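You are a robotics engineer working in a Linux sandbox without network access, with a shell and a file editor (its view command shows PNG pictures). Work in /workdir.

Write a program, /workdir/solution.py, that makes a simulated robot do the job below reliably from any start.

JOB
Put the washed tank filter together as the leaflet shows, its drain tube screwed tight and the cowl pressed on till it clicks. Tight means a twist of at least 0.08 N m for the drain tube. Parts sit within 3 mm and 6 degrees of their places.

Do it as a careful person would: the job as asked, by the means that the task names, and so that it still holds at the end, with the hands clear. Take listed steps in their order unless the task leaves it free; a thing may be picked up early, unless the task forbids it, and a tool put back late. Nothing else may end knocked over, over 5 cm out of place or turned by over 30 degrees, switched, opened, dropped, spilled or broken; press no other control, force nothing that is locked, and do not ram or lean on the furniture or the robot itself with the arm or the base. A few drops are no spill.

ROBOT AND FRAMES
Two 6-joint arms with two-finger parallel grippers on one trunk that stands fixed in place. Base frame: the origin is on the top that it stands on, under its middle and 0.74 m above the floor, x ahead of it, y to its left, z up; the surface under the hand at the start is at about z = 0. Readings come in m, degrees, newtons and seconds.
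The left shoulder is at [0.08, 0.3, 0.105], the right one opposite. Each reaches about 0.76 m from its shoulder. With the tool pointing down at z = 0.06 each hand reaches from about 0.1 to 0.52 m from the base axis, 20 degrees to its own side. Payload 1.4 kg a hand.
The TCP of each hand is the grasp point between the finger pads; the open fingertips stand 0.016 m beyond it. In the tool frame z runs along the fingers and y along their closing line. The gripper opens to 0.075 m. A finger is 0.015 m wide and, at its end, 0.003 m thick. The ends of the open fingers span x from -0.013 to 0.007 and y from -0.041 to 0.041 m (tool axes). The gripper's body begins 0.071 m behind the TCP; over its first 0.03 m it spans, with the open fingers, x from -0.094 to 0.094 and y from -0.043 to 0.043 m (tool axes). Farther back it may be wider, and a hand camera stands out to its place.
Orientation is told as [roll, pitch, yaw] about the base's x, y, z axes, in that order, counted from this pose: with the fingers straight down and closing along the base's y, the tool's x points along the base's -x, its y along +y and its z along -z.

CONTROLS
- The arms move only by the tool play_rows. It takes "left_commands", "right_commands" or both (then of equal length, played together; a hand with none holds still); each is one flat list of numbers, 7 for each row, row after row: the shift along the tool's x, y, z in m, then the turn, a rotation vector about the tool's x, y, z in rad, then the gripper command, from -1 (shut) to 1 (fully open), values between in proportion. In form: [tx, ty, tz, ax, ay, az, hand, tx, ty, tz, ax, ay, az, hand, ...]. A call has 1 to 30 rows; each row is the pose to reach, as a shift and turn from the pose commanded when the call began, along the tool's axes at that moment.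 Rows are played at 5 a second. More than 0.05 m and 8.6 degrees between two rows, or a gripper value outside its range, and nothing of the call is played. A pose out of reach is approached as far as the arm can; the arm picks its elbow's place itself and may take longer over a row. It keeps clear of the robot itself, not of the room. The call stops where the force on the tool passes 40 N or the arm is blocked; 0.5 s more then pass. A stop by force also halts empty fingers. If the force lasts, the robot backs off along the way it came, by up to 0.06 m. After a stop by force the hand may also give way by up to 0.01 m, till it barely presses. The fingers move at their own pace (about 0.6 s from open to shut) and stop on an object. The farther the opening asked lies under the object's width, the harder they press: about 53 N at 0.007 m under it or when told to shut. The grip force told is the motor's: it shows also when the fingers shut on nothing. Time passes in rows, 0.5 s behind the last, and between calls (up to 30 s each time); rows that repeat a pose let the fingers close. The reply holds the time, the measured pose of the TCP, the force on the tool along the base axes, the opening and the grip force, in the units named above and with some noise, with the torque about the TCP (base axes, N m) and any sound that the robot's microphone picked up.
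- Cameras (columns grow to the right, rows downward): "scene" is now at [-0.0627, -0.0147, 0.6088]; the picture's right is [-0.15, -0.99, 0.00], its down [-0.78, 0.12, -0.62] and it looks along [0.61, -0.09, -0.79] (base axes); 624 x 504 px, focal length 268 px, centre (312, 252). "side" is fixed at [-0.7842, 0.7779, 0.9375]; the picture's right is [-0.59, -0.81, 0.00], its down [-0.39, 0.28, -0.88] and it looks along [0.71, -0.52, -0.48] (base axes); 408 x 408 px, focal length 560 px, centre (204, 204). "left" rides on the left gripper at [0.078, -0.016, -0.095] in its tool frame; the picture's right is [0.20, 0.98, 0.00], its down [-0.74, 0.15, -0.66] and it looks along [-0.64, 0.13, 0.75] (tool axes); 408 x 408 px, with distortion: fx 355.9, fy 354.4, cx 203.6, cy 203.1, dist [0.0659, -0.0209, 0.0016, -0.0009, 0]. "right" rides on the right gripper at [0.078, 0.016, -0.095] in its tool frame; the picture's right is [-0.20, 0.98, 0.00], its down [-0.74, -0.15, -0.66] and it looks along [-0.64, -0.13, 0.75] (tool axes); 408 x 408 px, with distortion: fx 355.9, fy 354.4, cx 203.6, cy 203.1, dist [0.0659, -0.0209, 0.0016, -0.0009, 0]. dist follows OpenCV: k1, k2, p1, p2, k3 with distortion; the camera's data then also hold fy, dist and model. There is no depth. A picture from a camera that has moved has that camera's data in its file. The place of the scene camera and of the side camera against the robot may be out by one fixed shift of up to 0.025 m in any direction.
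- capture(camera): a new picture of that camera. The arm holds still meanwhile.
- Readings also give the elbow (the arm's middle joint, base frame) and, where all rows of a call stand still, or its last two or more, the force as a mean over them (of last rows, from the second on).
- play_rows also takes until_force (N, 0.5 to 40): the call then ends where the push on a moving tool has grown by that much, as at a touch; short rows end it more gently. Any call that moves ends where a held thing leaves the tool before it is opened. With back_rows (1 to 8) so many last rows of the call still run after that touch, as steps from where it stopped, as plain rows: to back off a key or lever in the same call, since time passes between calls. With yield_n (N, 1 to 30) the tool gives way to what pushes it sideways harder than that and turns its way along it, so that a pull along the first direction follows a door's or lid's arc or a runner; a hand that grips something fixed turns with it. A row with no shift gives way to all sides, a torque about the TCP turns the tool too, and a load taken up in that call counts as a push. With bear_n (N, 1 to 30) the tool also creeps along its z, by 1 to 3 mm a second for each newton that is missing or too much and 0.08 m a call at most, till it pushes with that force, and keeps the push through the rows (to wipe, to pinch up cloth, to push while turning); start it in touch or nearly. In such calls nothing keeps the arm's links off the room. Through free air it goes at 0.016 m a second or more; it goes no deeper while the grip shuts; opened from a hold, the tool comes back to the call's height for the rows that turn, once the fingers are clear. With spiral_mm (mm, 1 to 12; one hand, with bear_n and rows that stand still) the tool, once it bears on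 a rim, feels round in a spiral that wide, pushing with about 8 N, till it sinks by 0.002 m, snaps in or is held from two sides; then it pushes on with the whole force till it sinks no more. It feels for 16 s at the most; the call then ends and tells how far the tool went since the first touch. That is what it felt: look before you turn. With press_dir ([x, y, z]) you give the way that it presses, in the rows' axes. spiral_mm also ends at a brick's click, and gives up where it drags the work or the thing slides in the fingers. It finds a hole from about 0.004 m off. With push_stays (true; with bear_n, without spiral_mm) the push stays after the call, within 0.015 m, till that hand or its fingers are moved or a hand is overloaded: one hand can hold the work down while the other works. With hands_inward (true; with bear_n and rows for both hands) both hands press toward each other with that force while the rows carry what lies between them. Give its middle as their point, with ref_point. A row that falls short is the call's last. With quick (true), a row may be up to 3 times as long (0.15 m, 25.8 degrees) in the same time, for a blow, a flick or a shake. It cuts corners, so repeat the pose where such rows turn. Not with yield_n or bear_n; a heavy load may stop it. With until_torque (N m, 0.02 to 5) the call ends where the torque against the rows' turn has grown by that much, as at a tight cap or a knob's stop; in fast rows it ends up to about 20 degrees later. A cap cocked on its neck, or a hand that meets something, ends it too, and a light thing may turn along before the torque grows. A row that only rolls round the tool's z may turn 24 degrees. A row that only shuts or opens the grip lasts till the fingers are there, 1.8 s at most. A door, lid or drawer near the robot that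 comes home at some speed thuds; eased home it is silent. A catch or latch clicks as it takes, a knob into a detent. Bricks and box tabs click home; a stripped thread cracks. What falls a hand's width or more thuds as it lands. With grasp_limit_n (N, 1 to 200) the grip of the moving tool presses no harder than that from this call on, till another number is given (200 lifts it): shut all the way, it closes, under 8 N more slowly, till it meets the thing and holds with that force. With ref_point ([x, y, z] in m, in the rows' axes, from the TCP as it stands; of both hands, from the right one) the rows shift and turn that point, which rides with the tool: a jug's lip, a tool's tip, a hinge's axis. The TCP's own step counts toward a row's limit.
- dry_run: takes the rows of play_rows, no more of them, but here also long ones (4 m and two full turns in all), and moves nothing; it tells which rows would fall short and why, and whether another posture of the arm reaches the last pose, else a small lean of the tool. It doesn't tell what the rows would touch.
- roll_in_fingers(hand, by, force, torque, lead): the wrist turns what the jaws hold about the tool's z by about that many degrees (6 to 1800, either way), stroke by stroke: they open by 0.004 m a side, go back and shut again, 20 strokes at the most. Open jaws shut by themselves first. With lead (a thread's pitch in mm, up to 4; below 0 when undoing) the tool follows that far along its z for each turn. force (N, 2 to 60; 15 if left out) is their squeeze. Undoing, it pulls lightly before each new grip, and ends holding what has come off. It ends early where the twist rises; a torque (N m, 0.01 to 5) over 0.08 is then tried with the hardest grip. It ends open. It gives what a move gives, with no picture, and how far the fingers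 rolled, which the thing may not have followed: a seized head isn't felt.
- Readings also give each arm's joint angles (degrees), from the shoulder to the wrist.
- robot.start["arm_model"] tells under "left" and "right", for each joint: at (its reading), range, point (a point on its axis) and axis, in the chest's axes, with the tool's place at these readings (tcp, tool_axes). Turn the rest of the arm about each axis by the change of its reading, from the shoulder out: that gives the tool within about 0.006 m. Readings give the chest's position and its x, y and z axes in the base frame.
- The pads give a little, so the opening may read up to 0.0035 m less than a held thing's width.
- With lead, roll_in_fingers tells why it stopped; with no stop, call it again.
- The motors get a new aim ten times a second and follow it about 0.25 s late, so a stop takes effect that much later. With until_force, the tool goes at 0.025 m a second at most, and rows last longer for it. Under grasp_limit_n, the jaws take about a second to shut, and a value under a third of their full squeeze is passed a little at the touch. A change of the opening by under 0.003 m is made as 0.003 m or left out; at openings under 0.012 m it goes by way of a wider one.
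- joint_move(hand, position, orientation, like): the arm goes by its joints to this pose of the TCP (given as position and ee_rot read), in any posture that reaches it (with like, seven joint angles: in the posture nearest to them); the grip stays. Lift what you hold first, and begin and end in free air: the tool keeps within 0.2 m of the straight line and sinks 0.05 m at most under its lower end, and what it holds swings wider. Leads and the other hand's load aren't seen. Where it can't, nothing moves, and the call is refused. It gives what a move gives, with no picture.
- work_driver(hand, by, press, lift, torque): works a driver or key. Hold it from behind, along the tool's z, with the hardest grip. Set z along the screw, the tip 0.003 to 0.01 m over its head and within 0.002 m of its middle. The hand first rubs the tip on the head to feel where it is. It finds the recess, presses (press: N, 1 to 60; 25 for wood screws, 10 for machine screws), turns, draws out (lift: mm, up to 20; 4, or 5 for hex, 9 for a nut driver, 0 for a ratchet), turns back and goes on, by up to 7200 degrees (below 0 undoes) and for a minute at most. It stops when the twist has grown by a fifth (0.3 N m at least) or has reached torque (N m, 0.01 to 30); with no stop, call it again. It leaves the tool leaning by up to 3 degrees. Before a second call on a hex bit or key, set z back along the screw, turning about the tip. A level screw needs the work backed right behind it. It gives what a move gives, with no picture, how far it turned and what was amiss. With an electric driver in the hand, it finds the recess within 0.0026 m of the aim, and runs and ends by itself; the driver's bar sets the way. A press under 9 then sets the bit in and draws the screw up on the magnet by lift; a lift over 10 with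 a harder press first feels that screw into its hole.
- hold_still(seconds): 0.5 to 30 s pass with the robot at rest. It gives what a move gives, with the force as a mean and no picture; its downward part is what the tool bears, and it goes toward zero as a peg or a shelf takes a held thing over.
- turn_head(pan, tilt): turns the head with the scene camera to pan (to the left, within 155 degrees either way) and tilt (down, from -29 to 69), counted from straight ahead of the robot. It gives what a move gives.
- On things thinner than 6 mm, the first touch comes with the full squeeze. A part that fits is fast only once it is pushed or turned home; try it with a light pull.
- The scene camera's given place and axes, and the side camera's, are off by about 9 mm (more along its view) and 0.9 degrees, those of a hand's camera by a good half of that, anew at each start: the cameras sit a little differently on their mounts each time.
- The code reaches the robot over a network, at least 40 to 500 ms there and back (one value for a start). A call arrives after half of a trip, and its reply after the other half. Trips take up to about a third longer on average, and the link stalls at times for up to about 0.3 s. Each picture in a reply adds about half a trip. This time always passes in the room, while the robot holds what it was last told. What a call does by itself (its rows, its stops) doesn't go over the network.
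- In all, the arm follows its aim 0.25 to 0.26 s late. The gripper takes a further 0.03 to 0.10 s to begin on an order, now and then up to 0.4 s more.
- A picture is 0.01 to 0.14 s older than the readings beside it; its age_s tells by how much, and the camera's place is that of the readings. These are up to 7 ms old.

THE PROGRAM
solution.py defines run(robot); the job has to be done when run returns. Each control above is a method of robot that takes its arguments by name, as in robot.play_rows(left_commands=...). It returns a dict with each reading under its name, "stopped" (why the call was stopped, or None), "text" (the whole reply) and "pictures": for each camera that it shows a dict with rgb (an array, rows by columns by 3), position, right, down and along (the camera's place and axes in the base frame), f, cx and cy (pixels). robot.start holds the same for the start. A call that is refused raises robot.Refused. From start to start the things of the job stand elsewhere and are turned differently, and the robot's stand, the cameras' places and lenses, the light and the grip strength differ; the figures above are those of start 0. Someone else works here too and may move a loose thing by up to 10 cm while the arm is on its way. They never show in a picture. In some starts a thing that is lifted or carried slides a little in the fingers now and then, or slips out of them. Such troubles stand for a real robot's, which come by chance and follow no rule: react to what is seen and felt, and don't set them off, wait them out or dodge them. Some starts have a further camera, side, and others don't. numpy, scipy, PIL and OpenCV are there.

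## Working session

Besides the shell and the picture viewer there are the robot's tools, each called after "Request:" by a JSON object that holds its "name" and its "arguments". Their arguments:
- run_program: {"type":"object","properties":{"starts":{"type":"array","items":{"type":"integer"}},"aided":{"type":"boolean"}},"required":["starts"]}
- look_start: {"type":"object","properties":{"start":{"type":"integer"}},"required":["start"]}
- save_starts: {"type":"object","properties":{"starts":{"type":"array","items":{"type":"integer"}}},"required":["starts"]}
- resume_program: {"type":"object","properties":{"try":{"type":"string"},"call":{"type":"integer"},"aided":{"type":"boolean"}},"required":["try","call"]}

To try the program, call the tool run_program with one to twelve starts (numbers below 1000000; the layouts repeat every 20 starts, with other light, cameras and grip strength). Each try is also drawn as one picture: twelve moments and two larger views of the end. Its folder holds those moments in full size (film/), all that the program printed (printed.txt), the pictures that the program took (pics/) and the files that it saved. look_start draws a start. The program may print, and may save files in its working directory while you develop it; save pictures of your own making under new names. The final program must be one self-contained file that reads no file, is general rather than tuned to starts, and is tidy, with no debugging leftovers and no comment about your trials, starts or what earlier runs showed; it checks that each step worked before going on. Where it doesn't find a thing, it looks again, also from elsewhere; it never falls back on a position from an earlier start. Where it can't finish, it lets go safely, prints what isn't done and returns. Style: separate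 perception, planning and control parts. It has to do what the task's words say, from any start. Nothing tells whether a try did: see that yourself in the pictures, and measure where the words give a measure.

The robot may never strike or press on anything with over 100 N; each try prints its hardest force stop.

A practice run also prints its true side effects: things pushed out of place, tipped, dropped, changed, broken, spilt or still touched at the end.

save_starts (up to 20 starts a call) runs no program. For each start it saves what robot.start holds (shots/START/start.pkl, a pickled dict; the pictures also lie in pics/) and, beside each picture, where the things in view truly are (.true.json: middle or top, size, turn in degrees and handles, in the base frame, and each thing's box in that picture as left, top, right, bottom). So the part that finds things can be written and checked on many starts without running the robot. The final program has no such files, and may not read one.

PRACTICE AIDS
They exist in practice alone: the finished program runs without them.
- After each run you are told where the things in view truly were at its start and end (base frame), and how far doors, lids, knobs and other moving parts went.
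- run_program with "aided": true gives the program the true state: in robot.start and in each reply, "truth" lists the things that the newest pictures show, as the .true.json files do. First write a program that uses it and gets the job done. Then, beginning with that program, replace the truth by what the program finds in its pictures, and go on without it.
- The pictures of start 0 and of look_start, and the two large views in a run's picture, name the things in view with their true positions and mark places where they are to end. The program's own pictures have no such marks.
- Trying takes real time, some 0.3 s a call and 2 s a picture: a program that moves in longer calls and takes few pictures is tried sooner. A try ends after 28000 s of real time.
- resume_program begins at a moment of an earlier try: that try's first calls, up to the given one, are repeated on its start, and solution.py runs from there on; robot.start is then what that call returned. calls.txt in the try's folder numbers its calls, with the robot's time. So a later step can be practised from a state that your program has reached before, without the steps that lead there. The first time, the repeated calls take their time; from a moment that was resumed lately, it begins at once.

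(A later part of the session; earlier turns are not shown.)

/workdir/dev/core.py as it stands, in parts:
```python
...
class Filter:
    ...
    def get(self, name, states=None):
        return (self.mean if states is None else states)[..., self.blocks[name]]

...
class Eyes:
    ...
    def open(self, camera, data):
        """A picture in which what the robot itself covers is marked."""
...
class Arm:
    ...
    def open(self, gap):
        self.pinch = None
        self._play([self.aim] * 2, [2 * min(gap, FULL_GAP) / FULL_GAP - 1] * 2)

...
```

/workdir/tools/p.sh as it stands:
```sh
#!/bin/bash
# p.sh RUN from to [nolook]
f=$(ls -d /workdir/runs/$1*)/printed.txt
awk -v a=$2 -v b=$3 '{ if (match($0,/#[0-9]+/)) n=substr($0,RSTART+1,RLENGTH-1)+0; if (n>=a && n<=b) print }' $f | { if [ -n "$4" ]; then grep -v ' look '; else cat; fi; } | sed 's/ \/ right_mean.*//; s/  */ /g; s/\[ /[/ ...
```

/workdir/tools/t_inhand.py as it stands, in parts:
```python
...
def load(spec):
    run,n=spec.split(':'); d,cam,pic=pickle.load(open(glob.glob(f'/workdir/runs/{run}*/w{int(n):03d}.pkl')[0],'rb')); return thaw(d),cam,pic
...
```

View /workdir/runs/023_start1/film.png

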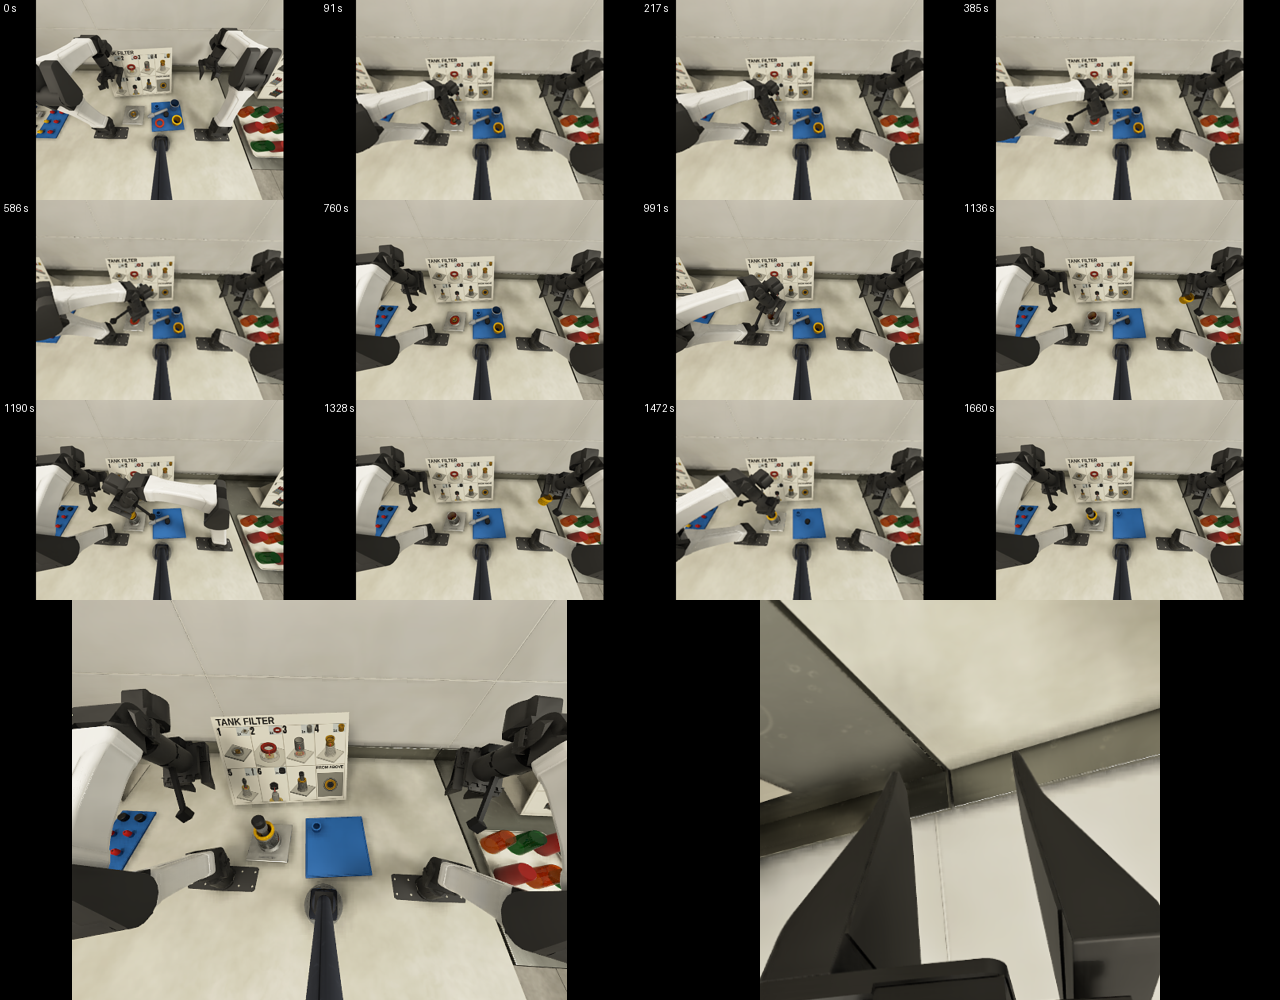

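```bash
cd /workdir && sed -i 's#^f=.*#f=$(ls -d /workdir/runs/$1* | head -1)/printed.txt#' tools/p.sh && W=190 tools/p.sh 023_start1 4 104
```

```text
 #4 look scene corr None: 
 #4 find board up in scene span 0.40 -> q0.78 [161.6 -35.1 -0.] axis [-0. 0.] (1.7s)
 #4 find sump up in scene span 0.40 -> q0.56 [157.57 179.84 0.] axis [-0. -0.] (1.9s)
 #4 find seal up in scene span 0.13 -> q0.95 [104.09 9.48 8.01] axis [-0.03 -0.01] (0.1s)
 #4 find basket up in scene span 0.13 -> q0.82 [113.51 -91.57 8.] axis [-0. 0.05] (0.1s)
 #4 find cowl up in scene span 0.13 -> q0.79 [160.91 -29.66 8.] axis [-0.01 0.01] (0.1s)
 #4 find mesh up in scene span 0.13 -> q0.52 [214.32 -81.96 7.99] axis [-0.07 0.02] (0.1s)
 #4 find tube up in scene span 0.01 -> q0.00 (0.0s)
 #4 find tube ly in scene span 0.13 -> q0.74 [197.11 -38.09 17.62] axis [-0.45 0.89 0.09] (1.8s)
== #4 fit seal (10s)
 #5 look scene corr None: basket q0.82 n123 s0 | sump q0.56 n250 s0 | board q0.87 n121 s0 | seal q0.94 n83 s0 | mesh q0.55 n99 s0 | tube q0.74 n91 s0 | cowl q0.81 n48 s0
GRASP seal upright left cost 4.1 tilt 5 h 5 q [-78. 13. 111. 50. 0. 5.] home 0.8s
 #6 left travel(1) at [132.9 184.25 114.3] miss [-0.49 0.37 -0.81 0.48 0.14 0.03] F [-0.9, 3.4, -4.0] Tz -0.05 gap 75.0 0.0
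 #7 look left corr [-4.45 -1.42 2.62]: sump q0.69 n508 s2 | tube q0.71 n56 s2
 #8 left travel(1) at [141.46 33.88 152.03] miss [-0.09 1.32 0.14 -0.3 -0.15 0.15] F [-0.8, 1.9, -1.0] Tz 0.05 gap 75.0 0.0
 #9 look left corr [6.81 -6.23 -4.45]: basket q0.86 n127 s4 | board q0.86 n148 s6 | seal q0.74 n92 s0 | mesh q0.59 n157 s2 | tube q0.96 n88 s2 | cowl q0.78 n88 s2
 #10 left open(1) at [148.32 27.51 147.99] F [-0.5, 1.5, -0.7] Tz -0.02 gap 30.3 0.1
 #11 left travel(1) at [147.27 15.44 85.19] miss [-0.08 -1.84 1.42 -0.32 -0.06 0.] F [-0.8, 2.4, -1.6] Tz -0.01 gap 30.3 0.1
 #12 look left corr [0.23 0.06 -0.77]: seal q0.71 n212 s1 | board q0.89 n121 s3 | basket q0.84 n70 s0 | tube q0.93 n97 s1 | cowl q0.85 n62 s1
 #13 left move(1) at [148.27 12.83 42.57] miss [-0.08 -0.28 -0.34 0.01 0.06 0.19] F [0.0, 1.6, -0.5] Tz -0.05 gap 30.3 0.0
 #14 look left corr [3.25 1.22 -0.18]: seal q0.62 n243 s9 | board q0.94 n100 s2 | basket q0.91 n21 s1 | tube q0.59 n99 s3 | cowl q0.77 n62 s0
 #15 left move(1) at [148.26 11.28 28.42] miss [-0.27 -0.44 -0.49 0.22 0.2 -0.35] F [0.1, 0.7, -0.2] Tz 0.01 gap 30.3 0.1
 #15 left settle(0) at [148.26 11.28 28.42] miss [-0.27 -0.44 -0.49 0.22 0.2 -0.35] F [0.1, 0.7, -0.2] Tz 0.01 gap 30.3 0.1
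 #16 look left corr [0.53 0.48 -0.16]: seal q0.60 n260 s1 | board q0.97 n71 s1 | basket q0.68 n52 s0 | tube q0.44 n89 s3 | cowl q0.55 n49 s0
 #17 left grasp(1) at [149.02 12.25 28.9] F [-0.8, 0.6, 0.4] Tz 0.02 gap 12.6 10.2
 #18 look left corr [0.01 0.11 -0.02]: seal q0.59 n226 s0 | board q0.96 n74 s0 | tube q0.62 n112 s1 | basket q0.86 n21 s0
 seal on sump [-55.48 -170.05 8.09] axis [0.35 -0.01] in hand [-0.42 -22.43 20.91] axis [-0.09 0. -1.]
 #19 left move(1) at [149.59 11.36 63.91] miss [0.56 -1. 0.03 -0.17 -0.03 0.01] F [-0.5, 2.2, -1.3] Tz 0.01 gap 12.6 10.2
 #20 look left corr [-0.13 -0.02 0.08]: seal q0.54 n226 s0 | board q0.92 n100 s1 | basket q0.83 n67 s0 | tube q0.92 n122 s2 | cowl q0.66 n38 s0 | mesh q0.50 n21 s0
 seal on sump [-55.11 -171.07 43.11] axis [0.45 0.14] in hand [-0.47 -22.46 21.01] axis [-0.09 0.01 -1.]
== #20 put seal (36s)
 #22 left travel(2) at [199.14 191.22 72.22] miss [-0.69 -0.28 1.16 -0.13 0.05 0.23] F [-1.4, 1.7, -1.4] Tz 0.06 gap 12.6 10.4
 #23 look scene corr None: basket q0.83 n123 s0 | board q0.86 n121 s0 | sump q0.52 n156 s0 | mesh q0.53 n99 s0 | tube q0.72 n91 s0 | cowl q0.79 n48 s0
 #24 look left corr [-0.46 -0.69 0.79]: seal q0.56 n226 s0 | sump q0.64 n368 s2 | board q0.78 n51 s0 | tube!(0.54) q0.82 n70 s0 | mesh q0.57 n16 s0
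 seal on sump [-1.13 -1.37 52.] axis [-0. 0.26] in hand [-0.5 -22.45 21.07] axis [-0.09 0.01 -1.]
== #24 enter seal (43s)
 #25 left move(1) at [199.78 192.66 54.53] miss [-0.07 0.72 0.46 0.12 0.01 0.07] F [-2.2, 1.5, -1.2] Tz 0.01 gap 12.6 10.3
 #26 look left corr [0.48 -0.27 -0.42]: seal q0.55 n226 s0 | sump q0.48 n384 s6 | board q0.76 n46 s2 | tube q0.91 n51 s1 | mesh q0.60 n14 s0
 seal on sump [0.68 0.64 32.97] axis [0.01 -0.09] in hand [-0.5 -22.44 21.09] axis [-0.09 0.01 -1.]
 #27 left settle(1) at [199.65 191.83 51.33] miss [0.07 0.11 -0.29 -0.03 0.04 0.06] F [-1.2, 0.9, -1.4] Tz 0.02 gap 12.6 10.8
 #28 look left corr [-0.15 -0.1 -0.17]: seal q0.58 n226 s0 | sump q0.55 n398 s4 | board q0.76 n41 s0 | tube q0.89 n54 s1
 seal on sump [0.14 -0.31 30.03] axis [-0.05 0.1] in hand [-0.51 -22.44 21.1] axis [-0.09 0. -1.]
 #28 left settle(0) at [199.5 191.73 51.16] miss [0.16 -0.26 -0.49 -0.1 -0.05 0.04] F [-1.2, 0.9, -1.4] Tz 0.02 gap 12.6 10.8
 #29 left move(1) at [199.77 191.95 47.17] miss [0.43 -0.05 -0.47 -0.08 -0.03 -0.04] F [-0.7, 1.0, -0.7] Tz -0.06 gap 12.6 10.1
 #30 look left corr [-0.07 -0.08 -0.15]: seal q0.65 n206 s0 | sump q0.56 n431 s2 | board q0.79 n40 s0 | tube q0.89 n49 s1
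 seal on sump [0.39 -0.2 25.86] axis [0.1 0.08] in hand [-0.54 -22.47 21.11] axis [-0.09 0.01 -1.]
 #31 left move(1) at [199.32 191.68 47.25] miss [0.12 -0.39 -0.47 -0.11 -0.04 0.11] F [1.0, -2.0, 2.4] Tz -0.04 gap 12.6 9.7
 pressed: tip [18.55 13.33 30.53] F [1.29, -1.53, 2.43] [0.4, -1.0, 2.9] T [0.03, 0.08, 0.02] lag [-0.22 0.31 0.37 -0.01 -0.08 -0.01]
 pressed: tip [18.55 13.33 30.53] F None [-0.6, 0.3, 0.2] T [0.01, 0.04, -0.02] lag [0. 0. 0. 0. 0. 0.]
 #33 left press(2) at [199.64 192.23 47.15] miss [0.44 0.16 -0.57 -0.16 0.04 0.25] F [-0.6, 0.3, 0.2] Tz -0.02 gap 12.6 10.3
 #34 look left corr [-0.12 -0.3 -0.15]: seal q0.64 n205 s0 | sump q0.59 n431 s1 | board q0.79 n41 s1 | tube q0.88 n48 s0
 seal on sump [0.32 -0.22 25.78] axis [0.01 0.12] in hand [-0.53 -22.47 21.18] axis [-0.09 0. -1.]
 #35 left open(1) at [199.46 191.85 47.] F [0.5, -0.6, 0.1] Tz -0.02 gap 29.6 0.0
 #36 left move(1) at [196.25 196.85 101.8] miss [-0.12 0.87 0.04 -0.14 0.04 0.03] F [-1.3, 1.0, -2.1] Tz -0.03 gap 29.6 0.0
 #37 look left corr [0.18 -0.36 -0.02]: seal q0.73 n197 s0 | sump q0.63 n375 s1 | tube q0.82 n110 s0 | board q0.84 n29 s1
 seal on sump [0.54 -0.26 25.73] axis [-0.5 0.15] 
== #37 tamp_seal (64s)
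TAMP left tilt 0 q [-46. -9. 133. 56. -0. 2.]
 #38 left open(1) at [196.22 196.69 101.87] F [0.0, 0.0, -1.3] Tz -0.03 gap 39.4 0.0
 #39 left travel(1) at [181.95 178.26 76.58] miss [0.3 0.5 -0.12 0. 0.05 0.18] F [1.9, -1.6, 1.3] Tz 0.03 gap 39.4 0.1
 #40 look left corr [0.58 -0.06 -0.04]: seal q0.73 n227 s1 | sump q0.63 n461 s1 | tube q0.77 n71 s0
 seal on sump [0.54 -0.25 25.71] axis [-0.45 0.08] 
 #41 left move(1) at [180.95 178.11 57.22] miss [-0.73 0.38 0.52 0.16 0.13 -0.15] F [-1.9, 0.6, -1.0] Tz 0.02 gap 39.4 0.1
 #42 look left corr [0.17 -0.58 -0.25]: seal q0.65 n233 s3 | sump q0.59 n463 s1 | tube q0.73 n44 s0
 seal on sump [0.52 -0.24 25.66] axis [-0.29 0.07] 
 #46 left settle(4) at [181.61 178.2 54.96] miss [-0.15 0.51 -0.76 0.25 0.22 -0.19] F [-0.3, 0.2, 0.8] Tz -0.01 gap 39.4 0.1
 #47 left move(1) at [182.08 177.6 43.62] miss [0.28 -0.08 2.9 0.13 -0.01 0.1] F [-0.2, -0.2, 1.9] Tz 0.01 gap 39.6 0.2
 pressed: tip [-0.75 0.51 22.29] F None [2.2, -1.1, 19.5] T [-0.25, 0.3, 0.05] lag [-0.1 3.91 5.14 -5.74 0.04 0.07]
 pressed: tip [1.77 -1.73 32.25] F None [-2.3, 3.2, -3.3] T [-0.07, 0.02, 0.02] lag [-0.2 1.08 1.67 -1.76 -0.23 -0.2]
 #49 left press(2) at [183.48 176.17 48.97] miss [1.68 -1.51 12.24 -0.78 -0.32 0.18] F [-2.3, 3.2, -3.3] Tz 0.02 gap 39.4 0.0
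 #50 left move(1) at [184.46 174.77 88.29] miss [2.74 -2.92 11.57 -1.16 -1.22 0.09] F [1.2, -1.0, 2.0] Tz 0.0 gap 39.4 0.0
TAMP left tilt 0 q [-32. -16. 138. 57. -0. -64.]
 #51 left open(1) at [184.49 175. 88.28] F [0.1, 0.3, 0.5] Tz 0.02 gap 39.4 0.1
 #52 left travel(1) at [183.64 176.35 84.5] miss [1.92 -1.34 7.78 -0.5 -0.4 -0.] F [0.2, 1.1, -1.4] Tz -0.02 gap 39.4 0.0
 #53 look left corr [-0.2 -0.59 0.04]: sump q0.59 n574 s2
 #54 left move(1) at [182.01 178.04 57.78] miss [0.8 -0.2 1.06 0.11 -0.05 0.08] F [0.8, 0.3, 0.6] Tz -0.01 gap 39.4 0.1
 #55 look left corr [0.29 0.08 -0.22]: sump q0.51 n606 s1
 #57 left settle(2) at [180.89 178.45 55.88] miss [-0.21 0.17 0.16 0.07 -0.16 0.02] F [1.0, 1.6, 0.1] Tz -0.05 gap 39.4 0.0
 #58 left move(1) at [180.34 178.07 40.63] miss [-0.79 -0.2 -0.09 -0.2 0.15 -0.16] F [0.3, -0.3, 0.1] Tz -0.04 gap 39.4 0.1
 pressed: tip [-2.63 3.53 18.98] F [2.14, -0.54, 31.7] [3.1, -0.9, 32.2] T [0.48, 0.03, -0.08] lag [-0.11 3.21 5.43 -3.33 -3.67 -0.14]
 pressed: tip [-0.3 1.1 22.78] F None [2.7, -4.1, 4.3] T [0.16, -0.02, 0.05] lag [-0.3 0.58 0.5 -0.14 -0.56 -0.2]
 #60 left press(2) at [180.94 179.39 39.5] miss [-0.2 1.12 2.78 -0.08 0.33 0.26] F [2.7, -4.1, 4.3] Tz 0.05 gap 39.4 0.1
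 #61 left move(1) at [181.32 178.63 76.44] miss [0.26 0.34 -0.27 -0.06 -0.24 0.17] F [-0.6, 0.8, -0.5] Tz 0.0 gap 39.4 0.1
TAMP left tilt 0 q [-47. -9. 133. 56. -0. 9.]
 #62 left open(1) at [181.32 178.63 76.54] F [-0.1, 0.4, -0.6] Tz 0.0 gap 39.4 0.1
 #63 left travel(1) at [181.96 177.49 77.28] miss [0.89 -0.8 0.56 -0.37 0.16 -0.04] F [-0.1, -0.7, 0.4] Tz 0.03 gap 39.4 0.0
 #64 look left corr [-0.22 0.23 -0.14]: sump q0.63 n585 s0 | board q0.97 n24 s1 | tube q0.65 n72 s0
 #65 left move(1) at [180.64 179.27 56.74] miss [-0.46 1.01 0.03 0.36 -0.19 0.1] F [-0.6, 0.0, 0.1] Tz 0.06 gap 39.4 0.2
 #66 look left corr [0.1 0.26 -0.12]: sump q0.58 n601 s1 | board q0.97 n20 s0 | tube q0.65 n41 s0
 #67 left settle(1) at [181.22 178.01 55.72] miss [0.15 -0.24 0.01 0.1 -0.09 -0.4] F [0.3, 0.0, -1.7] Tz -0.01 gap 39.4 0.0
 #68 left move(1) at [179.61 178.23 39.92] miss [-1.5 -0.02 -0.79 0.05 0.13 0.1] F [1.3, 0.7, -0.5] Tz -0.03 gap 39.4 0.0
 pressed: tip [-1.11 -0.76 22.22] F None [2.0, -2.2, 14.7] T [-0.12, 0.24, 0.05] lag [0.08 4.03 5.09 -5.51 0.39 0.22]
 pressed: tip [3.11 -5.6 38.33] F None [-0.5, 1.2, -1.7] T [-0.05, -0.03, -0.03] lag [0.11 1.4 2.96 -2.83 0.09 0.1]
 #70 left press(2) at [183.94 173.01 55.03] miss [2.82 -5.24 18.32 -1.24 -0.99 -0.01] F [-0.5, 1.2, -1.7] Tz -0.03 gap 39.4 0.2
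 #71 left move(1) at [184.61 173.91 94.79] miss [3.58 -4.35 18.08 -1.27 -1.86 -0.1] F [-0.1, 1.1, -0.1] Tz -0.04 gap 39.4 0.1
TAMP left tilt 0 q [-33. -14. 138. 57. -0. -57.]
 #72 left open(1) at [184.62 174.03 94.89] F [1.0, 0.0, -0.4] Tz -0.03 gap 39.4 0.1
 #73 left travel(1) at [183.27 175.04 88.62] miss [2.24 -3.22 11.91 -1.01 -1.2 -0.01] F [-1.6, 0.3, 0.1] Tz -0.03 gap 39.4 0.0
 #74 look left corr [-0.31 -0.68 0.27]: sump q0.60 n563 s1
 #75 left move(1) at [180.12 179.09 58.17] miss [-0.75 0.66 1.46 0.31 0.21 -0.] F [2.4, 1.1, 0.3] Tz -0.01 gap 39.4 0.1
 #76 look left corr [0.11 0.02 0.42]: sump q0.52 n603 s1
 #77 left settle(1) at [181.19 178.42 56.05] miss [0.27 0.06 0.35 -0.1 0.33 0.] F [-1.5, 0.4, -1.3] Tz 0.0 gap 39.4 0.2
 #78 left move(1) at [180.6 178.44 41.05] miss [-0.35 0.09 0.34 -0.03 0.15 0.16] F [-1.2, 1.1, -0.9] Tz -0.01 gap 39.4 0.1
 pressed: tip [-2.25 3. 19.12] F [2.58, -0.36, 30.44] [2.9, -0.7, 29.8] T [0.2, -0.08, -0.02] lag [0.11 3.25 5.33 -3.76 -3.23 0.01]
 pressed: tip [-0.24 0.51 23.06] F None [-1.8, 2.1, 3.3] T [-0.12, -0.08, -0.01] lag [-0.15 0.27 0.75 -0.4 -0.51 -0.15]
 #80 left press(2) at [180.83 178.79 39.76] miss [-0.13 0.44 3.06 0.22 0.37 0.06] F [-1.8, 2.1, 3.3] Tz -0.01 gap 39.4 0.1
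 #81 left move(1) at [181.06 177.31 77.65] miss [0.18 -1.06 0.94 -0.12 -0.11 0.1] F [1.0, -0.5, -0.3] Tz 0.02 gap 39.4 0.0
TAMP left tilt 0 q [-49. -9. 134. 56. -0. 15.]
 #82 left open(1) at [181.06 177.31 77.65] F [0.6, -0.3, -0.5] Tz 0.03 gap 39.4 0.0
 #84 left travel(2) at [179.99 179.41 76.32] miss [-0.89 1.04 -0.38 0.13 0.49 0.13] F [-0.5, -1.3, -0.9] Tz 0.0 gap 39.4 0.0
 #85 look left corr [0.12 0.45 -0.42]: sump q0.64 n580 s1 | board q0.84 n71 s0 | tube q0.71 n31 s0
 #86 left move(1) at [180.65 177.71 57.82] miss [-0.22 -0.62 1.11 -0.17 -0.07 -0.28] F [3.8, -3.3, 1.1] Tz -0.02 gap 39.4 0.1
 #87 look left corr [0.27 0.63 -0.08]: sump q0.55 n606 s5 | board q0.84 n71 s3 | tube q0.57 n24 s1
 #91 left settle(4) at [180.25 178.53 55.8] miss [-0.53 0.2 0.09 0.25 0.23 -0.09] F [-0.5, -0.1, -1.5] Tz -0.05 gap 39.4 0.0
 #92 left move(1) at [180.44 179.8 40.17] miss [-0.37 1.48 -0.54 -0.03 0.09 0.19] F [-3.0, 2.6, -1.3] Tz 0.02 gap 39.4 0.0
 pressed: tip [0.21 -0.39 22.07] F None [1.0, -0.6, 21.8] T [-0.18, 0.3, 0.03] lag [-0.04 3.97 5.14 -5.31 0.91 -0.02]
 pressed: tip [2.68 -2.07 30.49] F None [-0.1, 0.5, -2.7] T [-0.01, 0.0, 0.01] lag [-0.21 1.01 1.36 -1.45 -0.03 -0.11]
 #94 left press(2) at [183.33 176.51 47.2] miss [2.51 -1.8 10.49 -0.92 -0.58 0.19] F [-0.1, 0.5, -2.7] Tz 0.01 gap 39.4 0.1
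 #95 left move(1) at [183.07 175.11 86.52] miss [2.33 -3.23 9.81 -0.81 -1.29 -0.23] F [-2.0, 0.6, 0.0] Tz 0.04 gap 39.4 0.0
Setback: the seal doesn't go down
== #95 recover (144s)
 #96 left open(1) at [183.19 175.23 86.62] F [-1.2, 0.9, -0.4] Tz 0.03 gap 39.4 0.0
 #97 left move(1) at [182.02 175.13 148.33] miss [0.06 -0.88 6.73 -0.51 -0.58 -0.01] F [-1.2, -0.9, -1.5] Tz 0.03 gap 39.4 0.1
 #98 left travel(1) at [256.49 340.87 195.52] miss [0.96 -0.71 5.52 -0.33 -0.72 -0.36] F [1.2, 1.1, 3.6] Tz -0.01 gap 39.4 0.0
 #99 look scene corr None: basket q0.83 n123 s0 | sump q0.64 n250 s0 | board q0.87 n121 s0 | mesh q0.53 n99 s0 | tube q0.71 n91 s0 | cowl q0.80 n48 s0
== #99 locate seal (150s)
 #100 look scene corr None: basket q0.84 n123 s0 | sump q0.64 n250 s0 | board q0.87 n121 s0 | mesh q0.54 n99 s0 | tube q0.71 n91 s0 | cowl q0.78 n48 s0
 #100 find seal up,ly,st in scene span 0.13 -> q0.64 [178.2 176.27 19.01] axis [-0.03 -0.03] (0.5s)
 #101 left travel(1) at [162. 178.59 104.55] miss [-0.06 1.07 -0.52 0.08 0.34 0.35] F [-0.2, 0.4, -0.4] Tz 0.03 gap 39.4 0.0
 #102 look left corr [-0.28 -0.46 0.33]: sump q0.70 n410 s2 | seal q0.51 n141 s7 | board q0.83 n35 s3 | tube q0.71 n37 s2
 #102 find seal up,ly,st in left span 0.04 -> q0.72 [176.33 178.43 24.6] axis [0.43 0.03] (0.6s)
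 #103 left travel(1) at [160.75 174.48 111.02] miss [0.28 -0.96 0.37 -0.08 -0.21 -0.19] F [-3.9, 2.2, -3.3] Tz 0.04 gap 39.4 0.0
 #104 look left corr [-0.27 -0.57 0.]: sump q0.68 n393 s3 | seal!(0.43) q0.72 n142 s1 | board q0.93 n19 s2 | tube q0.54 n38 s1
== #104 fit seal (159s)
```

```bash
cd /workdir && cat > tools/call.py <<'E'
import pickle,sys,glob,numpy as np
np.set_printoptions(precision=4,suppress=True,linewidth=200)
run=sorted(glob.glob(f'/workdir/runs/{sys.argv[1]}*'))[0]
L=pickle.load(open(run+'/log.pkl','rb'))['calls']
for n in map(int,sys.argv[2:]):
    name,k,r=L[n-1]; print('#',n,name,{a:(len(b)//7 if 'commands' in a else b) for a,b in k.items()}); print(r.get('text','')[:1500]); print([x for x in r if not x.startswith(('left','right'))])
E
python3 tools/call.py 023_start1 48 49 59; python3 - <<'E'
import pickle,re,collections
for run in ('023_start1','023_start5','022_start0'):
    L=pickle.load(open(f'/workdir/runs/{run}/log.pkl','rb'))['calls']
    c=collections.Counter()
    for i,(name,k,r) in enumerate(L):
        if name=='play_rows':
            t=r['text'].split('\n')[0]; c[re.sub(r'[-\d.]+','#',t)[:260]]+=1
    print(run); [print('  ',v,k) for k,v in c.most_common()]
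E
```

```text
# 48 play_rows {'left_commands': 17}
clock: 76.8
left_position: [0.1765, 0.1836, 0.0387]
left_ee_rot: [-0.1, 1.5, -46.9]
left_ft_force: [2.2, -1.1, 19.5]
left_wrist_torque: [-0.25, 0.3, 0.05]
left_finger_gap: 0.0394
left_grip_force: 0.0
left_joint angles: [45.3, -9.0, 0.0, 133.2, 57.3, 89.9, -1.6]
left_elbow: [0.0451, 0.315, 0.3659]
left hand out of reach, approached as far as the arm can: row 11 (row 11: the arm would meet the robot's body; short by 0.005 m and 0.0 degrees)
right_position: [0.2556, -0.343, 0.1893]
right_ee_rot: [-0.1, -24.9, -12.3]
right_ft_force: [0.3, -0.2, 0.5]
right_wrist_torque: [-0.01, -0.01, 0.0]
right_finger_gap: 0.075
right_grip_force: 0.0
right_joint angles: [-12.4, -26.6, 0.0, 110.7, 71.1, 90.1, -0.1]
right_elbow: [-0.0357, -0.279, 0.3411]
left joints allow a turn about the tool's z of: [0.0, -130.0]
chest position: [-0.0001, -0.0, 0.105]
chest axes: [[1.0, 0.0, 0.0001], [0.0, 1.0, 0.0001], [-0.0001, -0.0001, 1.0]]
head pan, tilt: [3.1, 56.1]
['stopped', 'text', 'clock', 'chest position', 'chest axes', 'head pan, tilt']
# 49 play_rows {'left_commands': 3}
clock: 78.3
left_position: [0.1788, 0.1814, 0.0485]
left_ee_rot: [-0.3, 0.5, -46.9]
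left_ft_force: [-2.3, 3.2, -3.3]
left_wrist_torque: [-0.07, 0.02, 0.02]
left_finger_gap: 0.0394
left_grip_force: 0.0
left_joint angles: [45.1, -10.0, 0.0, 131.5, 59.1, 89.8, -1.7]
left_elbow: [0.0419, 0.318, 0.3653]
right_position: [0.2556, -0.343, 0.1893]
right_ee_rot: [-0.1, -24.9, -12.3]
right_ft_force: [0.5, -0.2, 0.7]
right_wrist_torque: [-0.04, 0.0, -0.01]
right_finger_gap: 0.075
right_grip_force: 0.0
right_joint angles: [-12.4, -26.6, 0.0, 110.7, 71.1, 90.1, -0.1]
right_elbow: [-0.0357, -0.279, 0.3411]
left joints allow a turn about the tool's z of: [120.0, -130.0]
chest position: [-0.0001, -0.0, 0.105]
chest axes: [[1.0, 0.0, 0.0], [0.0, 1.0, 0.0], [0.0, 0.0, 1.0]]
head pan, tilt: [3.1, 56.1]
['stopped', 'text', 'clock', 'chest position', 'chest axes', 'head pan, tilt']
# 59 play_rows {'left_commands': 17}
clock: 96.7
left_position: [0.1738, 0.1855, 0.0347]
left_ee_rot: [2.5, 0.9, 33.0]
left_ft_force: [3.1, -0.9, 32.2]
left_mean force: [2.14, -0.54, 31.7]
left_wrist_torque: [0.48, 0.03, -0.08]
left_finger_gap: 0.0394
left_grip_force: 0.0
left_joint angles: [31.3, -15.4, 0.0, 139.0, 59.0, 90.3, 64.2]
left_elbow: [0.0167, 0.3263, 0.36]
right_position: [0.2555, -0.343, 0.1893]
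right_ee_rot: [-0.1, -24.9, -12.3]
right_ft_force: [0.9, -0.6, 0.9]
right_mean force: [0.34, 0.31, 0.25]
right_wrist_torque: [0.0, 0.01, -0.01]
right_finger_gap: 0.075
right_grip_force: 0.2
right_joint angles: [-12.4, -26.7, 0.0, 110.7, 71.1, 90.1, -0.1]
right_elbow: [-0.0357, -0.279, 0.3411]
left joints allow a turn about the tool's z of: [60.0, -50.0]
chest position: [-0.0001, -0.0, 0.105]
chest axes: [[1.0, 0.0, 0.0002], [0.0, 1.0, 0.0002], [-0.0002, -0.0002, 1.0]]
head pan, tilt: [3.1, 56.1]
['stopped', 'text', 'clock', 'chest position', 'chest axes', 'head pan, tilt']
023_start1
   714 clock: #
023_start5
   263 clock: #
022_start0
   334 clock: #
```

```bash
cd /workdir && cat > tools/notes.py <<'E'
# unusual lines in the replies of runs
import pickle,re,collections,sys,glob
for a in sys.argv[1:]:
  for run in sorted(glob.glob(f'/workdir/runs/{a}*')):
    try: L=pickle.load(open(run+'/log.pkl','rb'))['calls']
    except Exception as e: print(run,e); continue
    c=collections.defaultdict(list)
    for i,x in enumerate(L):
        if not x: continue
        name,k,r=x
        for t in r.get('text','').split('\n'):
            if not re.match(r'(clock|left_|right_|chest|head pan|\w+ joints allow|$)',t) and name!='capture': c[re.sub(r'[-\d.]*\d','#',t)[:230]].append(i+1)
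    print(run); [print('  ',len(v),k,v[:12]) for k,v in c.items()]
E
python3 tools/notes.py 022 023; grep -h "out of reach" -r runs/0[01]*/printed.txt | sed 's/[0-9.]\+/#/g' | sort | uniq -c | sort -rn | head
```

```text
/workdir/runs/022_start0
   1 stopped in row # (left hand): the torque grew by the amount asked; the commanded pose is now the measured one [420]
   1 heard: snap [463]
/workdir/runs/023_start1
   21 left hand out of reach, approached as far as the arm can: row # (row #: the arm would meet the robot's body; short by # m and # degrees) [48, 69, 93, 122, 144, 165, 184, 207, 230, 255, 279, 301]
   1 left hand out of reach, approached as far as the arm can: row # (row #: joint # at its end (# is at the shoulder); short by # m and # degrees) [856]
   1 stopped in row # (left hand): the torque grew by the amount asked; the commanded pose is now the measured one [911]
   1 heard: snap [949]
/workdir/runs/023_start5
   1 stopped in row # (left hand): the held thing left the tool; the commanded pose is now the measured one [21]
   1 stopped in row # (right hand): the torque grew by the amount asked; the commanded pose is now the measured one [327]
   1 heard: snap [370]
```

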